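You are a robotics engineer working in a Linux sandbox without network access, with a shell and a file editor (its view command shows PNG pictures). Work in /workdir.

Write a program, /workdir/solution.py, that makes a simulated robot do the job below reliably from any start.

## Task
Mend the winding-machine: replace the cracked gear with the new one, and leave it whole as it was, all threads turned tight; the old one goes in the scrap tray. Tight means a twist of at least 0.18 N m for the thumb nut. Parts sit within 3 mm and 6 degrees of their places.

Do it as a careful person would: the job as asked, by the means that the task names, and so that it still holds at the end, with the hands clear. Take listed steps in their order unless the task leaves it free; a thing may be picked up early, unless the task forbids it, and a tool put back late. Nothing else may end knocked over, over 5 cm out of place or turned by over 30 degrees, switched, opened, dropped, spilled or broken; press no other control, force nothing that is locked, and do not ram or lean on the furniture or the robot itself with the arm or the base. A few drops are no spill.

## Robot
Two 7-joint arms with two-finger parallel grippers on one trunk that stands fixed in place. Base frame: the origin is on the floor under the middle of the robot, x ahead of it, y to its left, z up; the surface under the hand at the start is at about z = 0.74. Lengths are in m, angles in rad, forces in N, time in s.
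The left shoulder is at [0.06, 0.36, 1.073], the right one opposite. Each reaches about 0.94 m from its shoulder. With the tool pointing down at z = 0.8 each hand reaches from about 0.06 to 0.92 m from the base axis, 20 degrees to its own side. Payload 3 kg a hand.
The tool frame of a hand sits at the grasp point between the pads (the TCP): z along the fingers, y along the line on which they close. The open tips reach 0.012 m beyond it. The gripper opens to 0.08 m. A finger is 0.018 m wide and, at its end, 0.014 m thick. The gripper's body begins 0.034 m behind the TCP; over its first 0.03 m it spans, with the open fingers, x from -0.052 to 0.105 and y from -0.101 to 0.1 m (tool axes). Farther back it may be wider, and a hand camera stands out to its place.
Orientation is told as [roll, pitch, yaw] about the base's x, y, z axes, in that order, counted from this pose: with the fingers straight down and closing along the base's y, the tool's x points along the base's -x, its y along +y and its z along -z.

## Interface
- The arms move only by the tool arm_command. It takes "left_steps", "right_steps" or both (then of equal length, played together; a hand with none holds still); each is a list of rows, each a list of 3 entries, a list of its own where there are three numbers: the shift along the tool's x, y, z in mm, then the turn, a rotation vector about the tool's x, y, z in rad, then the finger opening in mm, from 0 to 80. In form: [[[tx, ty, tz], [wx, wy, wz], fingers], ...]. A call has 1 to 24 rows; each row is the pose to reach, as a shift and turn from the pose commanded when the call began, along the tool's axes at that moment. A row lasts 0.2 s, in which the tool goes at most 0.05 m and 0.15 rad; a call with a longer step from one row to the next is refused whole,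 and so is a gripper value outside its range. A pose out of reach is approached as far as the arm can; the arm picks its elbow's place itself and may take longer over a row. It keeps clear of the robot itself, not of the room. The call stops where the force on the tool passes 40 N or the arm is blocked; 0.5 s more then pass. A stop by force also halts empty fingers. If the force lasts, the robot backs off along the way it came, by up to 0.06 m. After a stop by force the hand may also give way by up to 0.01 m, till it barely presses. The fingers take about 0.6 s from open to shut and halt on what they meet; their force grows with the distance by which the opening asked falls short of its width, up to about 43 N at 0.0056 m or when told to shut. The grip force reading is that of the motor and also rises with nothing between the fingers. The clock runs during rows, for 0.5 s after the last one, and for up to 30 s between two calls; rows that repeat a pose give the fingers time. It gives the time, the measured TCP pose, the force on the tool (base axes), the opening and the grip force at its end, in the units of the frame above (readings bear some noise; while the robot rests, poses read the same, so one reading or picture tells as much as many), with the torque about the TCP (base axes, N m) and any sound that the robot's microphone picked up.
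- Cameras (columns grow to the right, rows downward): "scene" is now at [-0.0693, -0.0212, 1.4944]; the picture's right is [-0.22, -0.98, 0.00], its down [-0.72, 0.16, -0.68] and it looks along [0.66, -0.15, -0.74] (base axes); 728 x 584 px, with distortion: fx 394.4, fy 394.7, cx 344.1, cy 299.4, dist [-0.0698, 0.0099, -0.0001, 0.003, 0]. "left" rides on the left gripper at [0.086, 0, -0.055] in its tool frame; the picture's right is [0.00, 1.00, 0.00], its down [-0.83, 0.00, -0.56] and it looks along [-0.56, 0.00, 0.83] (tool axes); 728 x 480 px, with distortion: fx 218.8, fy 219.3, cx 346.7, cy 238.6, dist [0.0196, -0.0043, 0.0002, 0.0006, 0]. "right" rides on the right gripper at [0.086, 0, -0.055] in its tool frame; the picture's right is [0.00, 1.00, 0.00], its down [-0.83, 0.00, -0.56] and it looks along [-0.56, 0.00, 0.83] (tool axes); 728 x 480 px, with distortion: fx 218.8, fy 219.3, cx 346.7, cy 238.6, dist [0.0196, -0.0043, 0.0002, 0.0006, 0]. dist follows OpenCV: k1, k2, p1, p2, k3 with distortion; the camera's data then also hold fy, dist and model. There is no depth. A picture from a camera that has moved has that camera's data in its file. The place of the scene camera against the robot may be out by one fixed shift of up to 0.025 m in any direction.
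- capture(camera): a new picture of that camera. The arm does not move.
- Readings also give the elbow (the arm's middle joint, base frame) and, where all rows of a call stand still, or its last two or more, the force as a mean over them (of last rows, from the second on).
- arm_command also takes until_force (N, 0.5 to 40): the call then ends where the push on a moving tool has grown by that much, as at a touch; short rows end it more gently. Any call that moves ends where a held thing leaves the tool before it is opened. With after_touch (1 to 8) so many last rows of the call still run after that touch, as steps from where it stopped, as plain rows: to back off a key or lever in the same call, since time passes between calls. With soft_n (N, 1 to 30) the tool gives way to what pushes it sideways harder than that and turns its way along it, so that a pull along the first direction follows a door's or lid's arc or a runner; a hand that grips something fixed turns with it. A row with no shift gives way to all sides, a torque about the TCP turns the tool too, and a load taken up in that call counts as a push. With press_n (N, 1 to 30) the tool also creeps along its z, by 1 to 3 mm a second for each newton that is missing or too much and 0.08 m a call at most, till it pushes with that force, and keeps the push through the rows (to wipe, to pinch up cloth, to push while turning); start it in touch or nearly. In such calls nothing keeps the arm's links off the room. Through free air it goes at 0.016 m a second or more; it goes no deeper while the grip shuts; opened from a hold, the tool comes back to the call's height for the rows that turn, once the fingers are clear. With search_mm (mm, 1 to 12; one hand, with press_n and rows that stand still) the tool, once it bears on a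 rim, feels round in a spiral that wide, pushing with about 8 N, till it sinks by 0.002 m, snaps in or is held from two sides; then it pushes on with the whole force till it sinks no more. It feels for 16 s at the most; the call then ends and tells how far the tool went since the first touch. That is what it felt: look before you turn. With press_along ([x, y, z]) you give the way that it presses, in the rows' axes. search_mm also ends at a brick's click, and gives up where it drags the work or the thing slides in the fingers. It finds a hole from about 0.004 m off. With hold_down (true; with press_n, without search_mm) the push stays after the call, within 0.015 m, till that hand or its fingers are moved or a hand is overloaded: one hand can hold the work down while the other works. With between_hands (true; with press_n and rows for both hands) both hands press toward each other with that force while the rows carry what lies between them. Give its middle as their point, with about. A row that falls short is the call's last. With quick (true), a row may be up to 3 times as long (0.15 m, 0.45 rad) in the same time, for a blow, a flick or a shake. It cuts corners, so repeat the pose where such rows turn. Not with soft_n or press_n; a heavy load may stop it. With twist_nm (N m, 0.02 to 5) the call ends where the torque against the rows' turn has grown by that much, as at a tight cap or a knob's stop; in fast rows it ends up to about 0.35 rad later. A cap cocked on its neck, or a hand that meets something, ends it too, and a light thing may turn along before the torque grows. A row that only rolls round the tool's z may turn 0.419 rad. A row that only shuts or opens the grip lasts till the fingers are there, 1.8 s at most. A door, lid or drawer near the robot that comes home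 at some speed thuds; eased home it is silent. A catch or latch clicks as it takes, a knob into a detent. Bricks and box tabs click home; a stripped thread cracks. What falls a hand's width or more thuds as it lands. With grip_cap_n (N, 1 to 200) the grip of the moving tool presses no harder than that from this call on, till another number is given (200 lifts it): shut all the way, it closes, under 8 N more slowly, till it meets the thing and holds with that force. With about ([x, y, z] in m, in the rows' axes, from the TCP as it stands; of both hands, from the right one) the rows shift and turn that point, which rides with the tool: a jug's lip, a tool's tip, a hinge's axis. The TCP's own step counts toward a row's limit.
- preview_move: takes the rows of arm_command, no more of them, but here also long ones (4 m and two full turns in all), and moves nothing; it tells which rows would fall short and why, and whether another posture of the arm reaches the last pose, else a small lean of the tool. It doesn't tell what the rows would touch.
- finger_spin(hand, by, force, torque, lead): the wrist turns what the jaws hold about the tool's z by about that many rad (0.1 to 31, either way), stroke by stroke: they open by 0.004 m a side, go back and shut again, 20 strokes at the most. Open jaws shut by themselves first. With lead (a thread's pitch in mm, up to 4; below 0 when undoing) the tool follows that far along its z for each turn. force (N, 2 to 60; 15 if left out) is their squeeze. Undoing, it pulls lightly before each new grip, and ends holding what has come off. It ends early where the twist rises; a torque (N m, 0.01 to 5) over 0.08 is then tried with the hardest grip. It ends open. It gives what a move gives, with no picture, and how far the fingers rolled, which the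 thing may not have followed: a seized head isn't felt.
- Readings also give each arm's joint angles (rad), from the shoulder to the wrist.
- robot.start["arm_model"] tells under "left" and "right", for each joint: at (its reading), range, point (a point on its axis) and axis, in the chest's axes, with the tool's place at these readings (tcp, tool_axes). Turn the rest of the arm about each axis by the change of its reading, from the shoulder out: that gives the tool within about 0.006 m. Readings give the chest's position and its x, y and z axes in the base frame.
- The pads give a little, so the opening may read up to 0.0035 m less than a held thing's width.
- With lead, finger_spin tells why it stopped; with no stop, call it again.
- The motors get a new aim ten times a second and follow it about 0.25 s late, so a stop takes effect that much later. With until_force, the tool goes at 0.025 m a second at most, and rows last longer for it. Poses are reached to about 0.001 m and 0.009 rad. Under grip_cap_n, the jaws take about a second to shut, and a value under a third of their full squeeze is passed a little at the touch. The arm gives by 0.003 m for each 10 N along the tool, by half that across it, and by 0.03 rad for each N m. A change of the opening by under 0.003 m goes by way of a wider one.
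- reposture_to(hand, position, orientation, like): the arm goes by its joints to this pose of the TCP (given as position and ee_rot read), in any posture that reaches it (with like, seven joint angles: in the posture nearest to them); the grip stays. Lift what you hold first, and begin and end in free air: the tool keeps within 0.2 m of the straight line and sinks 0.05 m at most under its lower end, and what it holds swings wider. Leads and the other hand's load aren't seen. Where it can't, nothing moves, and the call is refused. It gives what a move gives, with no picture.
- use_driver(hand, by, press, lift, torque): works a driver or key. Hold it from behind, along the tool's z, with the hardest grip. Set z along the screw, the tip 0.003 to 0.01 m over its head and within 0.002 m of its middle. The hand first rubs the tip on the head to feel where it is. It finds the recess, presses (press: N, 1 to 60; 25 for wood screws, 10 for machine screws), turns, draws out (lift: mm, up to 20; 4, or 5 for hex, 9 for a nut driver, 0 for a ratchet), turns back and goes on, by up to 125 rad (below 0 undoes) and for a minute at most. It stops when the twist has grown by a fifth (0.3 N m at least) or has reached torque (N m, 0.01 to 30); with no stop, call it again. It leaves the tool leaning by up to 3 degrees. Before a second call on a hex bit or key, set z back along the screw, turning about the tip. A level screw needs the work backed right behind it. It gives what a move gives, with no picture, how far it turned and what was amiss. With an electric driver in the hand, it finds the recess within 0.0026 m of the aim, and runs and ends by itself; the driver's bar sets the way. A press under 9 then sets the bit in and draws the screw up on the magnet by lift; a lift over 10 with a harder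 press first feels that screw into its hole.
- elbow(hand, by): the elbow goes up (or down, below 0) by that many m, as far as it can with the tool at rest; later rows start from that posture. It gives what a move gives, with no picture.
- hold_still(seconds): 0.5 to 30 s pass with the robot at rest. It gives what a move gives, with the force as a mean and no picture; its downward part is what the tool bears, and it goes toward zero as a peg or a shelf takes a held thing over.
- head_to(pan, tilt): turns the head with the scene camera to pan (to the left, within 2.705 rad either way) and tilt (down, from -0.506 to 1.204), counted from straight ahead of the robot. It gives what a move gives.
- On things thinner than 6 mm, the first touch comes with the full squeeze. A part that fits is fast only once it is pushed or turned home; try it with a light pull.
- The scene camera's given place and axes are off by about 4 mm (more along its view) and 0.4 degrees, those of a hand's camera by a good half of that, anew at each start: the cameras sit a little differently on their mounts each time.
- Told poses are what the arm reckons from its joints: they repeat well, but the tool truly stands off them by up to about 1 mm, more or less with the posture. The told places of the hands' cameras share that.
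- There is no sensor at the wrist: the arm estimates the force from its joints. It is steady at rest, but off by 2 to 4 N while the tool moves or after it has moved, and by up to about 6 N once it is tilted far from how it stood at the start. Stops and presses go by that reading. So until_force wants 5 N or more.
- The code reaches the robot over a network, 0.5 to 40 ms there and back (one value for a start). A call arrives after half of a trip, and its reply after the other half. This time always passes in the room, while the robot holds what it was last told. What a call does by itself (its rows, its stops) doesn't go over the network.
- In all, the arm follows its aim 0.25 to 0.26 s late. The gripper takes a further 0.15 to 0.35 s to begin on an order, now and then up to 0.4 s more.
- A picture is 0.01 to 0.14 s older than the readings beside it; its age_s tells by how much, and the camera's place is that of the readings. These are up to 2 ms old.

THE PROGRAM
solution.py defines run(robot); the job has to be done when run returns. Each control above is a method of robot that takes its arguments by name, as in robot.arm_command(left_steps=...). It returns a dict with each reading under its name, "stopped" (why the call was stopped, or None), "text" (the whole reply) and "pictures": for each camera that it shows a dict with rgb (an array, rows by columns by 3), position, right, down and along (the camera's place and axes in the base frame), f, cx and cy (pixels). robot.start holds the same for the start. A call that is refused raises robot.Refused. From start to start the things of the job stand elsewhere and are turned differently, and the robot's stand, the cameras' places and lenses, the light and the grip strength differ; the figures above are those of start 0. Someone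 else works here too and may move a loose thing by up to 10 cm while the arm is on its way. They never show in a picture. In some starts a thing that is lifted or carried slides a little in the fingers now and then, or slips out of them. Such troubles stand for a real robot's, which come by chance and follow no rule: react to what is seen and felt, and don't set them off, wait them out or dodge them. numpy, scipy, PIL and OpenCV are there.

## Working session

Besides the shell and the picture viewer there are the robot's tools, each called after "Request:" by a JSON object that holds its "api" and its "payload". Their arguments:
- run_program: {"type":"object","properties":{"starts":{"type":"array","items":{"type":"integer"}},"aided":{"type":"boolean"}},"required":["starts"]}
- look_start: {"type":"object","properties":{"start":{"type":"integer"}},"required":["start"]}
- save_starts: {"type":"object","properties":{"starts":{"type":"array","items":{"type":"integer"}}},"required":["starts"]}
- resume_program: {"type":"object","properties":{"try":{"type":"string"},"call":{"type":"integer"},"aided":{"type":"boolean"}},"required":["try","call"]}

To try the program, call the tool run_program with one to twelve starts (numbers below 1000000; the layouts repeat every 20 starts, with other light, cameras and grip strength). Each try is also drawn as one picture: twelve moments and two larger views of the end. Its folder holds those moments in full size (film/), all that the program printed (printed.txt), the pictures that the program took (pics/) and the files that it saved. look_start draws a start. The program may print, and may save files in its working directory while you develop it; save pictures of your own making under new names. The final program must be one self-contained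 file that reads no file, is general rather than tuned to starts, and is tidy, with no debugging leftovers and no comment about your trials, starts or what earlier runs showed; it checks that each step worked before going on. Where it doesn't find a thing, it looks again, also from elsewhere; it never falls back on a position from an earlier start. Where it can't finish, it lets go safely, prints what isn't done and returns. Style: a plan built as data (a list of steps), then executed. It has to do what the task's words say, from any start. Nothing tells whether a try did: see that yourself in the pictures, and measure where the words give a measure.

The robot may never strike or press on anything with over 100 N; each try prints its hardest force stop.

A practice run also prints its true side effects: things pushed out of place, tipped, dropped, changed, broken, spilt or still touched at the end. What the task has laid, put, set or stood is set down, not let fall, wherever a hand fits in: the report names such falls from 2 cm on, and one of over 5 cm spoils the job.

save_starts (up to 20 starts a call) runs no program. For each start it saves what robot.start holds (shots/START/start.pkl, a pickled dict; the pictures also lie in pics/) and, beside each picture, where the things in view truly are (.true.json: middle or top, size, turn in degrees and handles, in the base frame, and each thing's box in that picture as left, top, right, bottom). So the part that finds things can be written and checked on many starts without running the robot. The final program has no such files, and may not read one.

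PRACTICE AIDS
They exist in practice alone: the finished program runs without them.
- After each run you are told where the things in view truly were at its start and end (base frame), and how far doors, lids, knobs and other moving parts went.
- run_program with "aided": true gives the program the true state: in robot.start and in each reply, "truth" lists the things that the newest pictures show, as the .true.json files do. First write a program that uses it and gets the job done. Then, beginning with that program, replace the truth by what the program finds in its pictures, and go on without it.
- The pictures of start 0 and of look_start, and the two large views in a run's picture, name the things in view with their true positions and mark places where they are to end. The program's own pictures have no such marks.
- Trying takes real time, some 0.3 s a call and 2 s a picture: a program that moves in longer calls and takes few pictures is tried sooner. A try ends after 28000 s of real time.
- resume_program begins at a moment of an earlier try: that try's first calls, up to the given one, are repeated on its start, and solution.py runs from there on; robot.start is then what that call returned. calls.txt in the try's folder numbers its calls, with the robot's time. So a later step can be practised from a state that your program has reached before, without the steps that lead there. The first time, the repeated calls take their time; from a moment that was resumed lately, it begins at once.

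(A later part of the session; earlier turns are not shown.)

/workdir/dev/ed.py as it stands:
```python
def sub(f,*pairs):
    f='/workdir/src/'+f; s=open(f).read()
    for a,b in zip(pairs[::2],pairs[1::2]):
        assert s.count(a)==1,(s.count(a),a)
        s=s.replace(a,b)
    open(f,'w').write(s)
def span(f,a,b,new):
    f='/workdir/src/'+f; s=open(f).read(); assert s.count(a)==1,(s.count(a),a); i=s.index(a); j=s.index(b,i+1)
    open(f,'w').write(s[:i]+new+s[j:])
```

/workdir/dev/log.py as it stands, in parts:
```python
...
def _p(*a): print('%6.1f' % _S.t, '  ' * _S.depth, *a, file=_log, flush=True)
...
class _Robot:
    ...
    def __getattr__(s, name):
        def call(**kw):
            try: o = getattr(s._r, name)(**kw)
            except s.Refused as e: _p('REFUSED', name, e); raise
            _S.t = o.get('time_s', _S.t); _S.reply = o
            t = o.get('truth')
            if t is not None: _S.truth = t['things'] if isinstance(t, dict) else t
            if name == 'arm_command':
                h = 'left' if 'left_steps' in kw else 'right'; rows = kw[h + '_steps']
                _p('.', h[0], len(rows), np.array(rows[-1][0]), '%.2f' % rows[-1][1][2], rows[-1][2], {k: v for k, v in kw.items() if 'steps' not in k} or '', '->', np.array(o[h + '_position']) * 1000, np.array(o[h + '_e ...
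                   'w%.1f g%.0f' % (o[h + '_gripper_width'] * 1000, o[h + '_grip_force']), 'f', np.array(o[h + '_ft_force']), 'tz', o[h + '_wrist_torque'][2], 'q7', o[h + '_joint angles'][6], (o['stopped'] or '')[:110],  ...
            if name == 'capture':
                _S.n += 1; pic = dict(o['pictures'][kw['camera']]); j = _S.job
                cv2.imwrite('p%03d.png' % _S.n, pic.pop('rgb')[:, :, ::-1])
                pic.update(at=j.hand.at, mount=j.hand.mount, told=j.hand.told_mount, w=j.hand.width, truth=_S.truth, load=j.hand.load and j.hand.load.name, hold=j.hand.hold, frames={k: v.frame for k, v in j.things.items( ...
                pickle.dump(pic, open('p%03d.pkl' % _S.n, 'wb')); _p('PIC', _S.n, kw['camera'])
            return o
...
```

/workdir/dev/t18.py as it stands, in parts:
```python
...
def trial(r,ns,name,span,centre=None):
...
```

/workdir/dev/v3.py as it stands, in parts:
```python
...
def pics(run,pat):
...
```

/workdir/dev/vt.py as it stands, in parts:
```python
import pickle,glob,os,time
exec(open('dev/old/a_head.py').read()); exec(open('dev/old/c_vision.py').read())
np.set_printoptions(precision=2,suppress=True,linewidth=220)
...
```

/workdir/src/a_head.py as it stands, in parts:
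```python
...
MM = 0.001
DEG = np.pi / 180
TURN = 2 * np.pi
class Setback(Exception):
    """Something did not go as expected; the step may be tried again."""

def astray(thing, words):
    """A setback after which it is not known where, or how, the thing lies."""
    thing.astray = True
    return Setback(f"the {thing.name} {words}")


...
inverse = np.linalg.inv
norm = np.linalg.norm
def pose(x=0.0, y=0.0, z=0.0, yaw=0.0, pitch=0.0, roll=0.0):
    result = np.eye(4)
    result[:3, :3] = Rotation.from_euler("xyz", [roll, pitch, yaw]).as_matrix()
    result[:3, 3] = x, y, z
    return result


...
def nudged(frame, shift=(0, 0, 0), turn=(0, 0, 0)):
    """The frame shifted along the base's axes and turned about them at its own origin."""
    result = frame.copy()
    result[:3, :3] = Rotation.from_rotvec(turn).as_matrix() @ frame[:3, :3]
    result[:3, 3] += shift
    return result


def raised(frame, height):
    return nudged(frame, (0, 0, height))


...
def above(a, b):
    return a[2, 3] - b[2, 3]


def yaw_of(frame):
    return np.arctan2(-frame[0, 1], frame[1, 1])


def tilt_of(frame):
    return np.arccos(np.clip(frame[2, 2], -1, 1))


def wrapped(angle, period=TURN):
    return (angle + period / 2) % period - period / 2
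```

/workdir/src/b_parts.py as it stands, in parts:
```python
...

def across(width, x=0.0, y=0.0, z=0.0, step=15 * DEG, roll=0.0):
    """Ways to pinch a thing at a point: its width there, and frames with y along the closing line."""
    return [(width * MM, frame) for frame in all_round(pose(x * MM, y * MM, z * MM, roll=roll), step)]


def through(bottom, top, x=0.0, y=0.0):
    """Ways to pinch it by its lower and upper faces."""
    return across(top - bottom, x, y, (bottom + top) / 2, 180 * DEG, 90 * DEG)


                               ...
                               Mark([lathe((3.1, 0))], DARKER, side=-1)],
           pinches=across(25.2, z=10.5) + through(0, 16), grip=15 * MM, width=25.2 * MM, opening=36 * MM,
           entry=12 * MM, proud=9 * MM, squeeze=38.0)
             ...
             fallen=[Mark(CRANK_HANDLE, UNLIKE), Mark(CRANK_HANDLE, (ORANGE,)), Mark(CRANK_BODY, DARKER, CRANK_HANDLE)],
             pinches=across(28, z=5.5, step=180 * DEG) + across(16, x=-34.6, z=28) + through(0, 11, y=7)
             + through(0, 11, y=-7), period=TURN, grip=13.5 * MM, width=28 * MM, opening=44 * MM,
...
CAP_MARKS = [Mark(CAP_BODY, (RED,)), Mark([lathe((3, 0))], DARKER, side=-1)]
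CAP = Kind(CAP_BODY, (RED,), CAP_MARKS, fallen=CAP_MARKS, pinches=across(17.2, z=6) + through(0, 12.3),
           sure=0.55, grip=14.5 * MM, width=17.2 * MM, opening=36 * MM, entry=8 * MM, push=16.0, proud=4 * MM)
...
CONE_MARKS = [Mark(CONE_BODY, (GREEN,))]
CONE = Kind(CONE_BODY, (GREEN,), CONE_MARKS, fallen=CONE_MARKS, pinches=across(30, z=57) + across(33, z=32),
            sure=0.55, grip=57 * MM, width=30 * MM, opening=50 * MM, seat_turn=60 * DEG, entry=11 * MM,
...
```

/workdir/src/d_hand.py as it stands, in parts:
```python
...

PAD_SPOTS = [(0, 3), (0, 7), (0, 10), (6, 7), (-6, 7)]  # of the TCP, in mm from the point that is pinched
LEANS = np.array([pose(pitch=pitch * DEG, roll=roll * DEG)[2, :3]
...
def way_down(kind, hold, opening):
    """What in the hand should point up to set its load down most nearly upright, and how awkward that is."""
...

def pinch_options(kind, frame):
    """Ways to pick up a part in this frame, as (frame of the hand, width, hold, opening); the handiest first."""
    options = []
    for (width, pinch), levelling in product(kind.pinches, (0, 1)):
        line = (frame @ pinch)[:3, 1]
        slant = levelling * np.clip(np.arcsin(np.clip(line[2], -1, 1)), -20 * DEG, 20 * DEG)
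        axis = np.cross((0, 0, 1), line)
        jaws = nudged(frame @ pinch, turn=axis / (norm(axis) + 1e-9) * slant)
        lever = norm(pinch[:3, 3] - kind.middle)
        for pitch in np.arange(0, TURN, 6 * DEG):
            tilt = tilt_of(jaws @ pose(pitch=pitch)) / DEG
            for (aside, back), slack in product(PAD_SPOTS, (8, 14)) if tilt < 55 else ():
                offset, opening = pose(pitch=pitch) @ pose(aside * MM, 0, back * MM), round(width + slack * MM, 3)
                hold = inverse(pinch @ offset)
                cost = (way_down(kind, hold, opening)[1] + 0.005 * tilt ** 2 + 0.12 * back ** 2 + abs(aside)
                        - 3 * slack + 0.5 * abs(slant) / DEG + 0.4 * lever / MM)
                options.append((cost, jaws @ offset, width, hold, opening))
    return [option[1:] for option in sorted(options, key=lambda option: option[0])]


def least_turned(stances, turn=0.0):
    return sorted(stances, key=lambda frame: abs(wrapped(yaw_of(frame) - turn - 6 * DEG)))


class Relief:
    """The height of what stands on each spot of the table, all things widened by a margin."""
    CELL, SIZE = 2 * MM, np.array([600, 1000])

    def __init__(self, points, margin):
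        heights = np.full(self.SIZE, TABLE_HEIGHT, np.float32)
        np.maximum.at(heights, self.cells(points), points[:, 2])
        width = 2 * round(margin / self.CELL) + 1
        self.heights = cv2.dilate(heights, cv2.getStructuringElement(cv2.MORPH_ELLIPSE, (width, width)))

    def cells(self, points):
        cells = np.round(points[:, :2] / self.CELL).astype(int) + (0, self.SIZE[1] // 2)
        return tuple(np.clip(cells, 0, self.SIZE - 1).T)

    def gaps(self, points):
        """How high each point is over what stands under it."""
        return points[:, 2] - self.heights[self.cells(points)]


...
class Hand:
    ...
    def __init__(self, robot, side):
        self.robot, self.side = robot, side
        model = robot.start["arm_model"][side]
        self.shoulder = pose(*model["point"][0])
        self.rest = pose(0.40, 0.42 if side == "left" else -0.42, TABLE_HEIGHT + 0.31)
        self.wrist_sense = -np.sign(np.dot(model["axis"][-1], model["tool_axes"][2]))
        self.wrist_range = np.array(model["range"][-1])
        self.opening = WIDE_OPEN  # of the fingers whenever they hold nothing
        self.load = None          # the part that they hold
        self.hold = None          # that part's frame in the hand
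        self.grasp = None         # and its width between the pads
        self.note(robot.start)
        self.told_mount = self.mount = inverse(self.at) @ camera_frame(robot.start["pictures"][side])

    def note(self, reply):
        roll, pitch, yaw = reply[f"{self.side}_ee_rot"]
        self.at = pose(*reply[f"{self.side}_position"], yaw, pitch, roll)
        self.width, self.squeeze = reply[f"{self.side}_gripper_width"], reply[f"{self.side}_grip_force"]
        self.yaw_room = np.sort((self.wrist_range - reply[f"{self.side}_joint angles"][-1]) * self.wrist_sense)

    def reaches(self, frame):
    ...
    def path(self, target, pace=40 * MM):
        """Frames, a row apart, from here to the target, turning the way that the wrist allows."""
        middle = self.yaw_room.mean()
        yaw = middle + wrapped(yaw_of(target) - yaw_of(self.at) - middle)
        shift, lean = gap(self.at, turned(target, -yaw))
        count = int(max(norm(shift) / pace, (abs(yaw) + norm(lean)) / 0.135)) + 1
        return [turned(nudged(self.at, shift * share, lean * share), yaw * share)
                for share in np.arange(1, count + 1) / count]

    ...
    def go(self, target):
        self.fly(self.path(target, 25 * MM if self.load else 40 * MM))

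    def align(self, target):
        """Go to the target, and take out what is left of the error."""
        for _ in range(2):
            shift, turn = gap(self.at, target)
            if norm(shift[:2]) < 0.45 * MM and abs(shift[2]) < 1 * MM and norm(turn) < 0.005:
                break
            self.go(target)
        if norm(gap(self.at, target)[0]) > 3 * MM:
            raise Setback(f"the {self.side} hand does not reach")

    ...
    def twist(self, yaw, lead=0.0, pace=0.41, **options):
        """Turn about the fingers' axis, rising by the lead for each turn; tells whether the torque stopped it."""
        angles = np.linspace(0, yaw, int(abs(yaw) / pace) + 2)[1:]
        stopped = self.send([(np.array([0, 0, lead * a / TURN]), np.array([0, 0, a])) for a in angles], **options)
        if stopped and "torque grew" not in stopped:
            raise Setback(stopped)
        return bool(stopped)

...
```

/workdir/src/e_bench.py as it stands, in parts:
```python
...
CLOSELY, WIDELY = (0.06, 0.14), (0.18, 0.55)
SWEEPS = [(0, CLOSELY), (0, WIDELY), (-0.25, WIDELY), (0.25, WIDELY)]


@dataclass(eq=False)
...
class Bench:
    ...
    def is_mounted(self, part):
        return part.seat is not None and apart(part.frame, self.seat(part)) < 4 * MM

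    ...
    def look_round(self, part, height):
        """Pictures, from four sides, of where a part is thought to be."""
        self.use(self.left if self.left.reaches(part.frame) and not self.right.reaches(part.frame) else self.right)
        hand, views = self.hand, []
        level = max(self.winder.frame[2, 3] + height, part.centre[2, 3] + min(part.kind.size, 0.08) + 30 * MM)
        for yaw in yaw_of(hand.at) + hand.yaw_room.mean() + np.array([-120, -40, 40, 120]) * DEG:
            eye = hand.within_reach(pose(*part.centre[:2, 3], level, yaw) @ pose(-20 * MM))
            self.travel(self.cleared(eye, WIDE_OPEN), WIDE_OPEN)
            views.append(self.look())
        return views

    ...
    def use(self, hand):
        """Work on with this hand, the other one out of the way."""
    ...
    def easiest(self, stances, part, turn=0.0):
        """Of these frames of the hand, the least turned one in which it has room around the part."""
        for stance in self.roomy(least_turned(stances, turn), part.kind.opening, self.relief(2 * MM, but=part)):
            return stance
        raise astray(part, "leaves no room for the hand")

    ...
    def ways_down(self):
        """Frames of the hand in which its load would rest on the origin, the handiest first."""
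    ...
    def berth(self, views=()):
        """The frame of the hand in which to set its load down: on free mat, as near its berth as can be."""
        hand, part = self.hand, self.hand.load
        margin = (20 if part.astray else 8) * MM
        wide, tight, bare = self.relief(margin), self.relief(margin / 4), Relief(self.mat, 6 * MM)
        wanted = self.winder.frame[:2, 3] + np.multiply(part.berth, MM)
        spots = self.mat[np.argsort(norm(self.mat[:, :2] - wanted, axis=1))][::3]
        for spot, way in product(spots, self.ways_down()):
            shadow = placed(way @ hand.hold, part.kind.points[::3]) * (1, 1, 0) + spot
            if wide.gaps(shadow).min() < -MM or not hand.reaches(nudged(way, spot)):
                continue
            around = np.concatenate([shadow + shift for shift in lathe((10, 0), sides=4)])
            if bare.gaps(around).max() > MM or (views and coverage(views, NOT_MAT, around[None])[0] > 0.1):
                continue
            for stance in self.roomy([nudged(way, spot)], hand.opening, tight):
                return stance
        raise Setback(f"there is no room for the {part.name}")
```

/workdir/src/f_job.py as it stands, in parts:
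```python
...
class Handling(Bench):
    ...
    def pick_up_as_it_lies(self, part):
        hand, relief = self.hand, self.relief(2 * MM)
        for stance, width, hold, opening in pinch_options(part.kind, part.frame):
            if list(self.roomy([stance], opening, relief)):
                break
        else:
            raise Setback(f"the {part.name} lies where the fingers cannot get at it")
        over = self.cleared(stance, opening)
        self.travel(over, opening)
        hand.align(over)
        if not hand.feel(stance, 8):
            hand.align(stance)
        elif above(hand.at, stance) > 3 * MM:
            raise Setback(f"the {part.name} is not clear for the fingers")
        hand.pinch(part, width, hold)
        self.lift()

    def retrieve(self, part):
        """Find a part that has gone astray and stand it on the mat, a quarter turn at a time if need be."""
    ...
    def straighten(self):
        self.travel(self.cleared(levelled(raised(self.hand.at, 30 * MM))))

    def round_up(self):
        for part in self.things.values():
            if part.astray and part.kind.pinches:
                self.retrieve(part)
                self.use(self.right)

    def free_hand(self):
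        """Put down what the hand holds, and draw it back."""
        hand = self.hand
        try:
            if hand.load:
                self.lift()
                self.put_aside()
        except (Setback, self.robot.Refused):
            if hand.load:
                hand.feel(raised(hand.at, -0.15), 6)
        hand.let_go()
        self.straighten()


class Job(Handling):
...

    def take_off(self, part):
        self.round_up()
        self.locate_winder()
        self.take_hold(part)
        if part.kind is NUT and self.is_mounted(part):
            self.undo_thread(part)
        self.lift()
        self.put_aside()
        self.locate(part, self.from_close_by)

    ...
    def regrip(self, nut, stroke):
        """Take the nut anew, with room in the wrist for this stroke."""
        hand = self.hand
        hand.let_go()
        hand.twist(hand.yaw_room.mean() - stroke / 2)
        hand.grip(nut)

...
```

```bash
cd /workdir && python - <<'E'
exec(open('dev/ed.py').read())
sub('a_head.py','def astray(','''class Cornered(Setback):
    """A fallen part lies where the fingers cannot get at it for now."""


def astray(''')
sub('d_hand.py','''        self.wrist_range = np.array(model["range"][-1])
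''','''        self.wrist_middle = np.mean(model["range"][-1])
        self.easy_joints = list(robot.start[f"{side}_joint angles"])
''','''        self.yaw_room = np.sort((self.wrist_range - reply[f"{self.side}_joint angles"][-1]) * self.wrist_sense)
''','''        self.joints = reply[f"{self.side}_joint angles"]
        if tilt_of(self.at) < 3 * DEG:
            self.middle_yaw = yaw + (self.wrist_middle - self.joints[-1]) * self.wrist_sense

    def wound(self, frame):
        """How far the wrist is turned from the middle of its range with the hand in this frame."""
        return wrapped(yaw_of(frame) - self.middle_yaw)
''','''        middle = self.yaw_room.mean()
        yaw = middle + wrapped(yaw_of(target) - yaw_of(self.at) - middle)
''','''        yaw = self.wound(target) - self.wound(self.at)
''','''    def align(self''','''    def unwind(self):
        """If leaning the hand has left the forearm rolled over, take the arm back to its usual posture."""
        if tilt_of(self.at) > 3 * DEG or abs(self.joints[4] - self.easy_joints[4]) > 90 * DEG:
            self.go(raised(self.at, above(self.rest, self.at)))
            self.note(self.robot.reposture_to(hand=self.side, position=self.rest[:3, 3].tolist(),
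                                              orientation=[0, 0, 0], like=self.easy_joints))

    def align(self''','''        self.note(robot.start)
''','''        self.middle_yaw = 0.0     # of the upright hand with the wrist in the middle of its range
        self.note(robot.start)
''')
span('d_hand.py','def pinch_options','class Relief','''def pinch_options(kind, frame):
    """Ways to pick up a part in this frame, as (frame of the hand, width, hold, opening); the handiest first."""
    options = []
    for (width, pinch), pitch in product(kind.pinches, np.arange(0, TURN, 6 * DEG)):
        pinch = pinch @ pose(pitch=pitch)
        # The jaws meet the part squarely, or more level than that, and then turn it as they shut.
        square = frame @ pinch
        axis = np.cross((0, 0, 1), square[:3, 1])
        slant = np.clip(np.arctan2(square[2, 1], norm(axis)), -20 * DEG, 20 * DEG)
        level = nudged(square, turn=axis / (norm(axis) + 1e-9) * slant)
        if tilt_of(level) > 55 * DEG or abs(level[2, 1]) > 0.4:
            continue
        jaws = [(at, 0.005 * (tilt_of(at) / DEG) ** 2 - 8 * at[0, 2] + 0.5 * abs(turn) / DEG)
                for at, turn in ((square, 0), (level, slant))]
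        lever = norm(pinch[:3, 3] - kind.middle) / MM
        for (aside, back), slack in product(PAD_SPOTS, (8, 14)):
            offset, opening = pose(aside * MM, 0, back * MM), round(width + slack * MM, 3)
            hold = inverse(pinch @ offset)
            cost = way_down(kind, hold, opening)[1] + 0.4 * lever + 0.12 * back ** 2 + abs(aside) - 2 * slack
            options += [(cost + more, at @ offset, width, hold, opening) for at, more in jaws]
    return [option[1:] for option in sorted(options, key=lambda option: option[0])]


def by_ease(stances, turn=0.0):
    """First those frames of the hand that turn the wrist little, and do not stretch it in line with the forearm."""
    return sorted(stances, key=lambda frame: abs(wrapped(yaw_of(frame) - turn - 6 * DEG)) - 4 * frame[0, 2])


''')
sub('d_hand.py','PAD_SPOTS = [(0, 3), (0, 7), (0, 10), (6, 7), (-6, 7)]  # of the TCP, in mm from the point that is pinched','# Places of the TCP, in mm aside and back from a point that is pinched.\nPAD_SPOTS = [(0, 3), (0, 7), (0, 10), (6, 5), (-6, 5), (5, 9), (-5, 9)]')
s=open('src/e_bench.py').read().replace('least_turned','by_ease'); open('src/e_bench.py','w').write(s)
sub('e_bench.py','yaw_of(hand.at) + hand.yaw_room.mean() + np','hand.middle_yaw + np','''        wanted = self.winder.frame[:2, 3] + np.multiply(part.berth, MM)
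''','''        ways = self.ways_down()
        will_stand = tilt_of(ways[0] @ hand.hold) < 30 * DEG
        wanted = self.winder.frame[:2, 3] + np.multiply(part.berth if will_stand else OPEN_BERTH, MM)
''','product(spots, self.ways_down())','product(spots, ways)','''(0.25, WIDELY)]
''','''(0.25, WIDELY)]
OPEN_BERTH = (-135, 250)  # for a part that is not upright yet, with room for the hand to lean
''')
sub('f_job.py','hand.twist(hand.yaw_room.mean() - stroke / 2)','hand.twist(-hand.wound(hand.at) - stroke / 2)',
'raise Setback(f"the {part.name} lies where','raise Cornered(f"the {part.name} lies where',
'''30 * MM))))
''','''30 * MM))))
        self.hand.unwind()
''','''    def take_off(self, part):
        self.round_up()
''','''    def take_off(self, part):
        self.round_up(can_wait=True)
        if part.astray and not self.is_mounted(part):
            return
''','''        self.round_up()
        tray =''','''        self.round_up(can_wait=not part.astray)
        tray =''','''        self.round_up()
        hand, view''','''        self.round_up(can_wait=False)
        hand, view''')
span('f_job.py','    def round_up','    def free_hand','''    def round_up(self, can_wait):
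        """Retrieve the parts that are astray. While the winder is being stripped, a cornered one can wait."""
        for part in self.things.values():
            if part.astray and part.kind.pinches:
                try:
                    self.retrieve(part)
                except Cornered:
                    if not can_wait:
                        raise
                self.use(self.right)

''')
sub('b_parts.py','step=15 * DEG, roll=0.0','step=10 * DEG, roll=0.0','across(17.2, z=6) + through(0, 12.3)','across(17.2, z=3) + across(17.2, z=6) + across(17.2, z=9) + through(0, 12.3)',
'across(25.2, z=10.5) +','across(25.2, z=8.5) + across(25.2, z=12.5) +','across(16, x=-34.6, z=28) +','across(16, x=-34.6, z=24) + across(16, x=-34.6, z=34) +',
'across(30, z=57) + across(33, z=32)','across(28.4, z=71) + across(30, z=57) + across(33.4, z=32)')
s=open('dev/log.py').read()
s=s.replace("'q7', o[h + '_joint angles'][6],","'q', np.array(o[h + '_joint angles']),").replace("            if name == 'capture':","            if name == 'reposture_to': _p('REPOSTURE', o['right_joint angles'], o['left_joint angles'])\n            if name == 'capture':")
open('dev/log.py','w').write(s)
E
grep -n "q7" dev/nutphase.py; ./build.sh; cat > dev/t19.py <<'E'
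import sys; A=sys.argv[1:]; sys.argv=sys.argv[:1]
exec(open('dev/t18.py').read())
for a in A:
    r,name,k=a.split(':'); n=pics(r,'FALLEN '+name)[int(k)]; trial(r,range(n-3,n+1),name,.14)
E
(timeout 550 python dev/t19.py 015_start100:cap:0 015_start105:cap:0 015_start106:cap:0 015_start100:cone:1 > /tmp/a.txt 2>&1 & timeout 550 python dev/t19.py 015_start116:cap:0 015_start115:cap:1 015_start115:cap:2 015_start115:crank:0; wait; cat /tmp/a.txt) | cut -c1-180
```

```text
1566 solution.py
start116 cap tilt 90/90 sh 0.93 stands False NO PINCH
start115 cap tilt 90/90 sh 0.69 stands False NO PINCH
start115 cap tilt 91/90 sh 0.87 stands False #13744 w12 o26 tcp[-6 -8  6] pick[-1  6 10] place[20  0 55] resid 70 at [-134  251   11] 6s
start115 crank tilt 124/127 sh 0.65 stands False NO PINCH
start100 cap tilt 2/0 sh 0.88 stands False #9154 w17 o31 tcp[ 6  2 17] pick[ -2 -13  13] place[  0 -12  20] resid 0 at [-98  23   2] 7s
start105 cap tilt 4/0 sh 0.83 stands False NO PINCH
start106 cap tilt 4/0 sh 0.72 stands False NO PINCH
start100 cone tilt 112/112 sh 0.96 stands False #22 w33 o47 tcp[ 2  2 33] pick[  3 -40 -16] place[ 0 60  9] resid 12 at [-135 -165    7] 3s
```

```bash
cd /workdir; ls; wc -l src/*.py; cat build.sh; ls dev; ls tries 2>/dev/null | tail -20
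```

```text
build.sh
dev
log.txt
pics
runs
shots
solution.py
src
start0
v
  114 src/a_head.py
  200 src/b_parts.py
  310 src/c_vision.py
  279 src/d_hand.py
  333 src/e_bench.py
  330 src/f_job.py
 1566 total
#!/bin/sh
# build.sh [extra dev files]
cd /workdir; cat src/*.py "$@" > solution.py; python -c "import solution" && wc -l solution.py
ba.py
base.py
cal_cam.pkl
cal_told.pkl
colours.py
e1.py
e2.py
e3.py
e4.py
e5.py
e6.py
e7.py
e8.py
ed.py
events.py
log.py
mont.py
nutphase.py
old
rec.sh
shapes0.py
sum.sh
t1.py
t10.py
t11.py
t12.py
t13.py
t14.py
t15.py
t16.py
t17.py
t18.py
t19.py
t2.py
t3.py
t4.py
t5.py
t6.py
t7.py
t8.py
t9.py
v2.py
v3.py
v4.py
vt.py
x1.py
x2.py
x3.py
x3a.py
```

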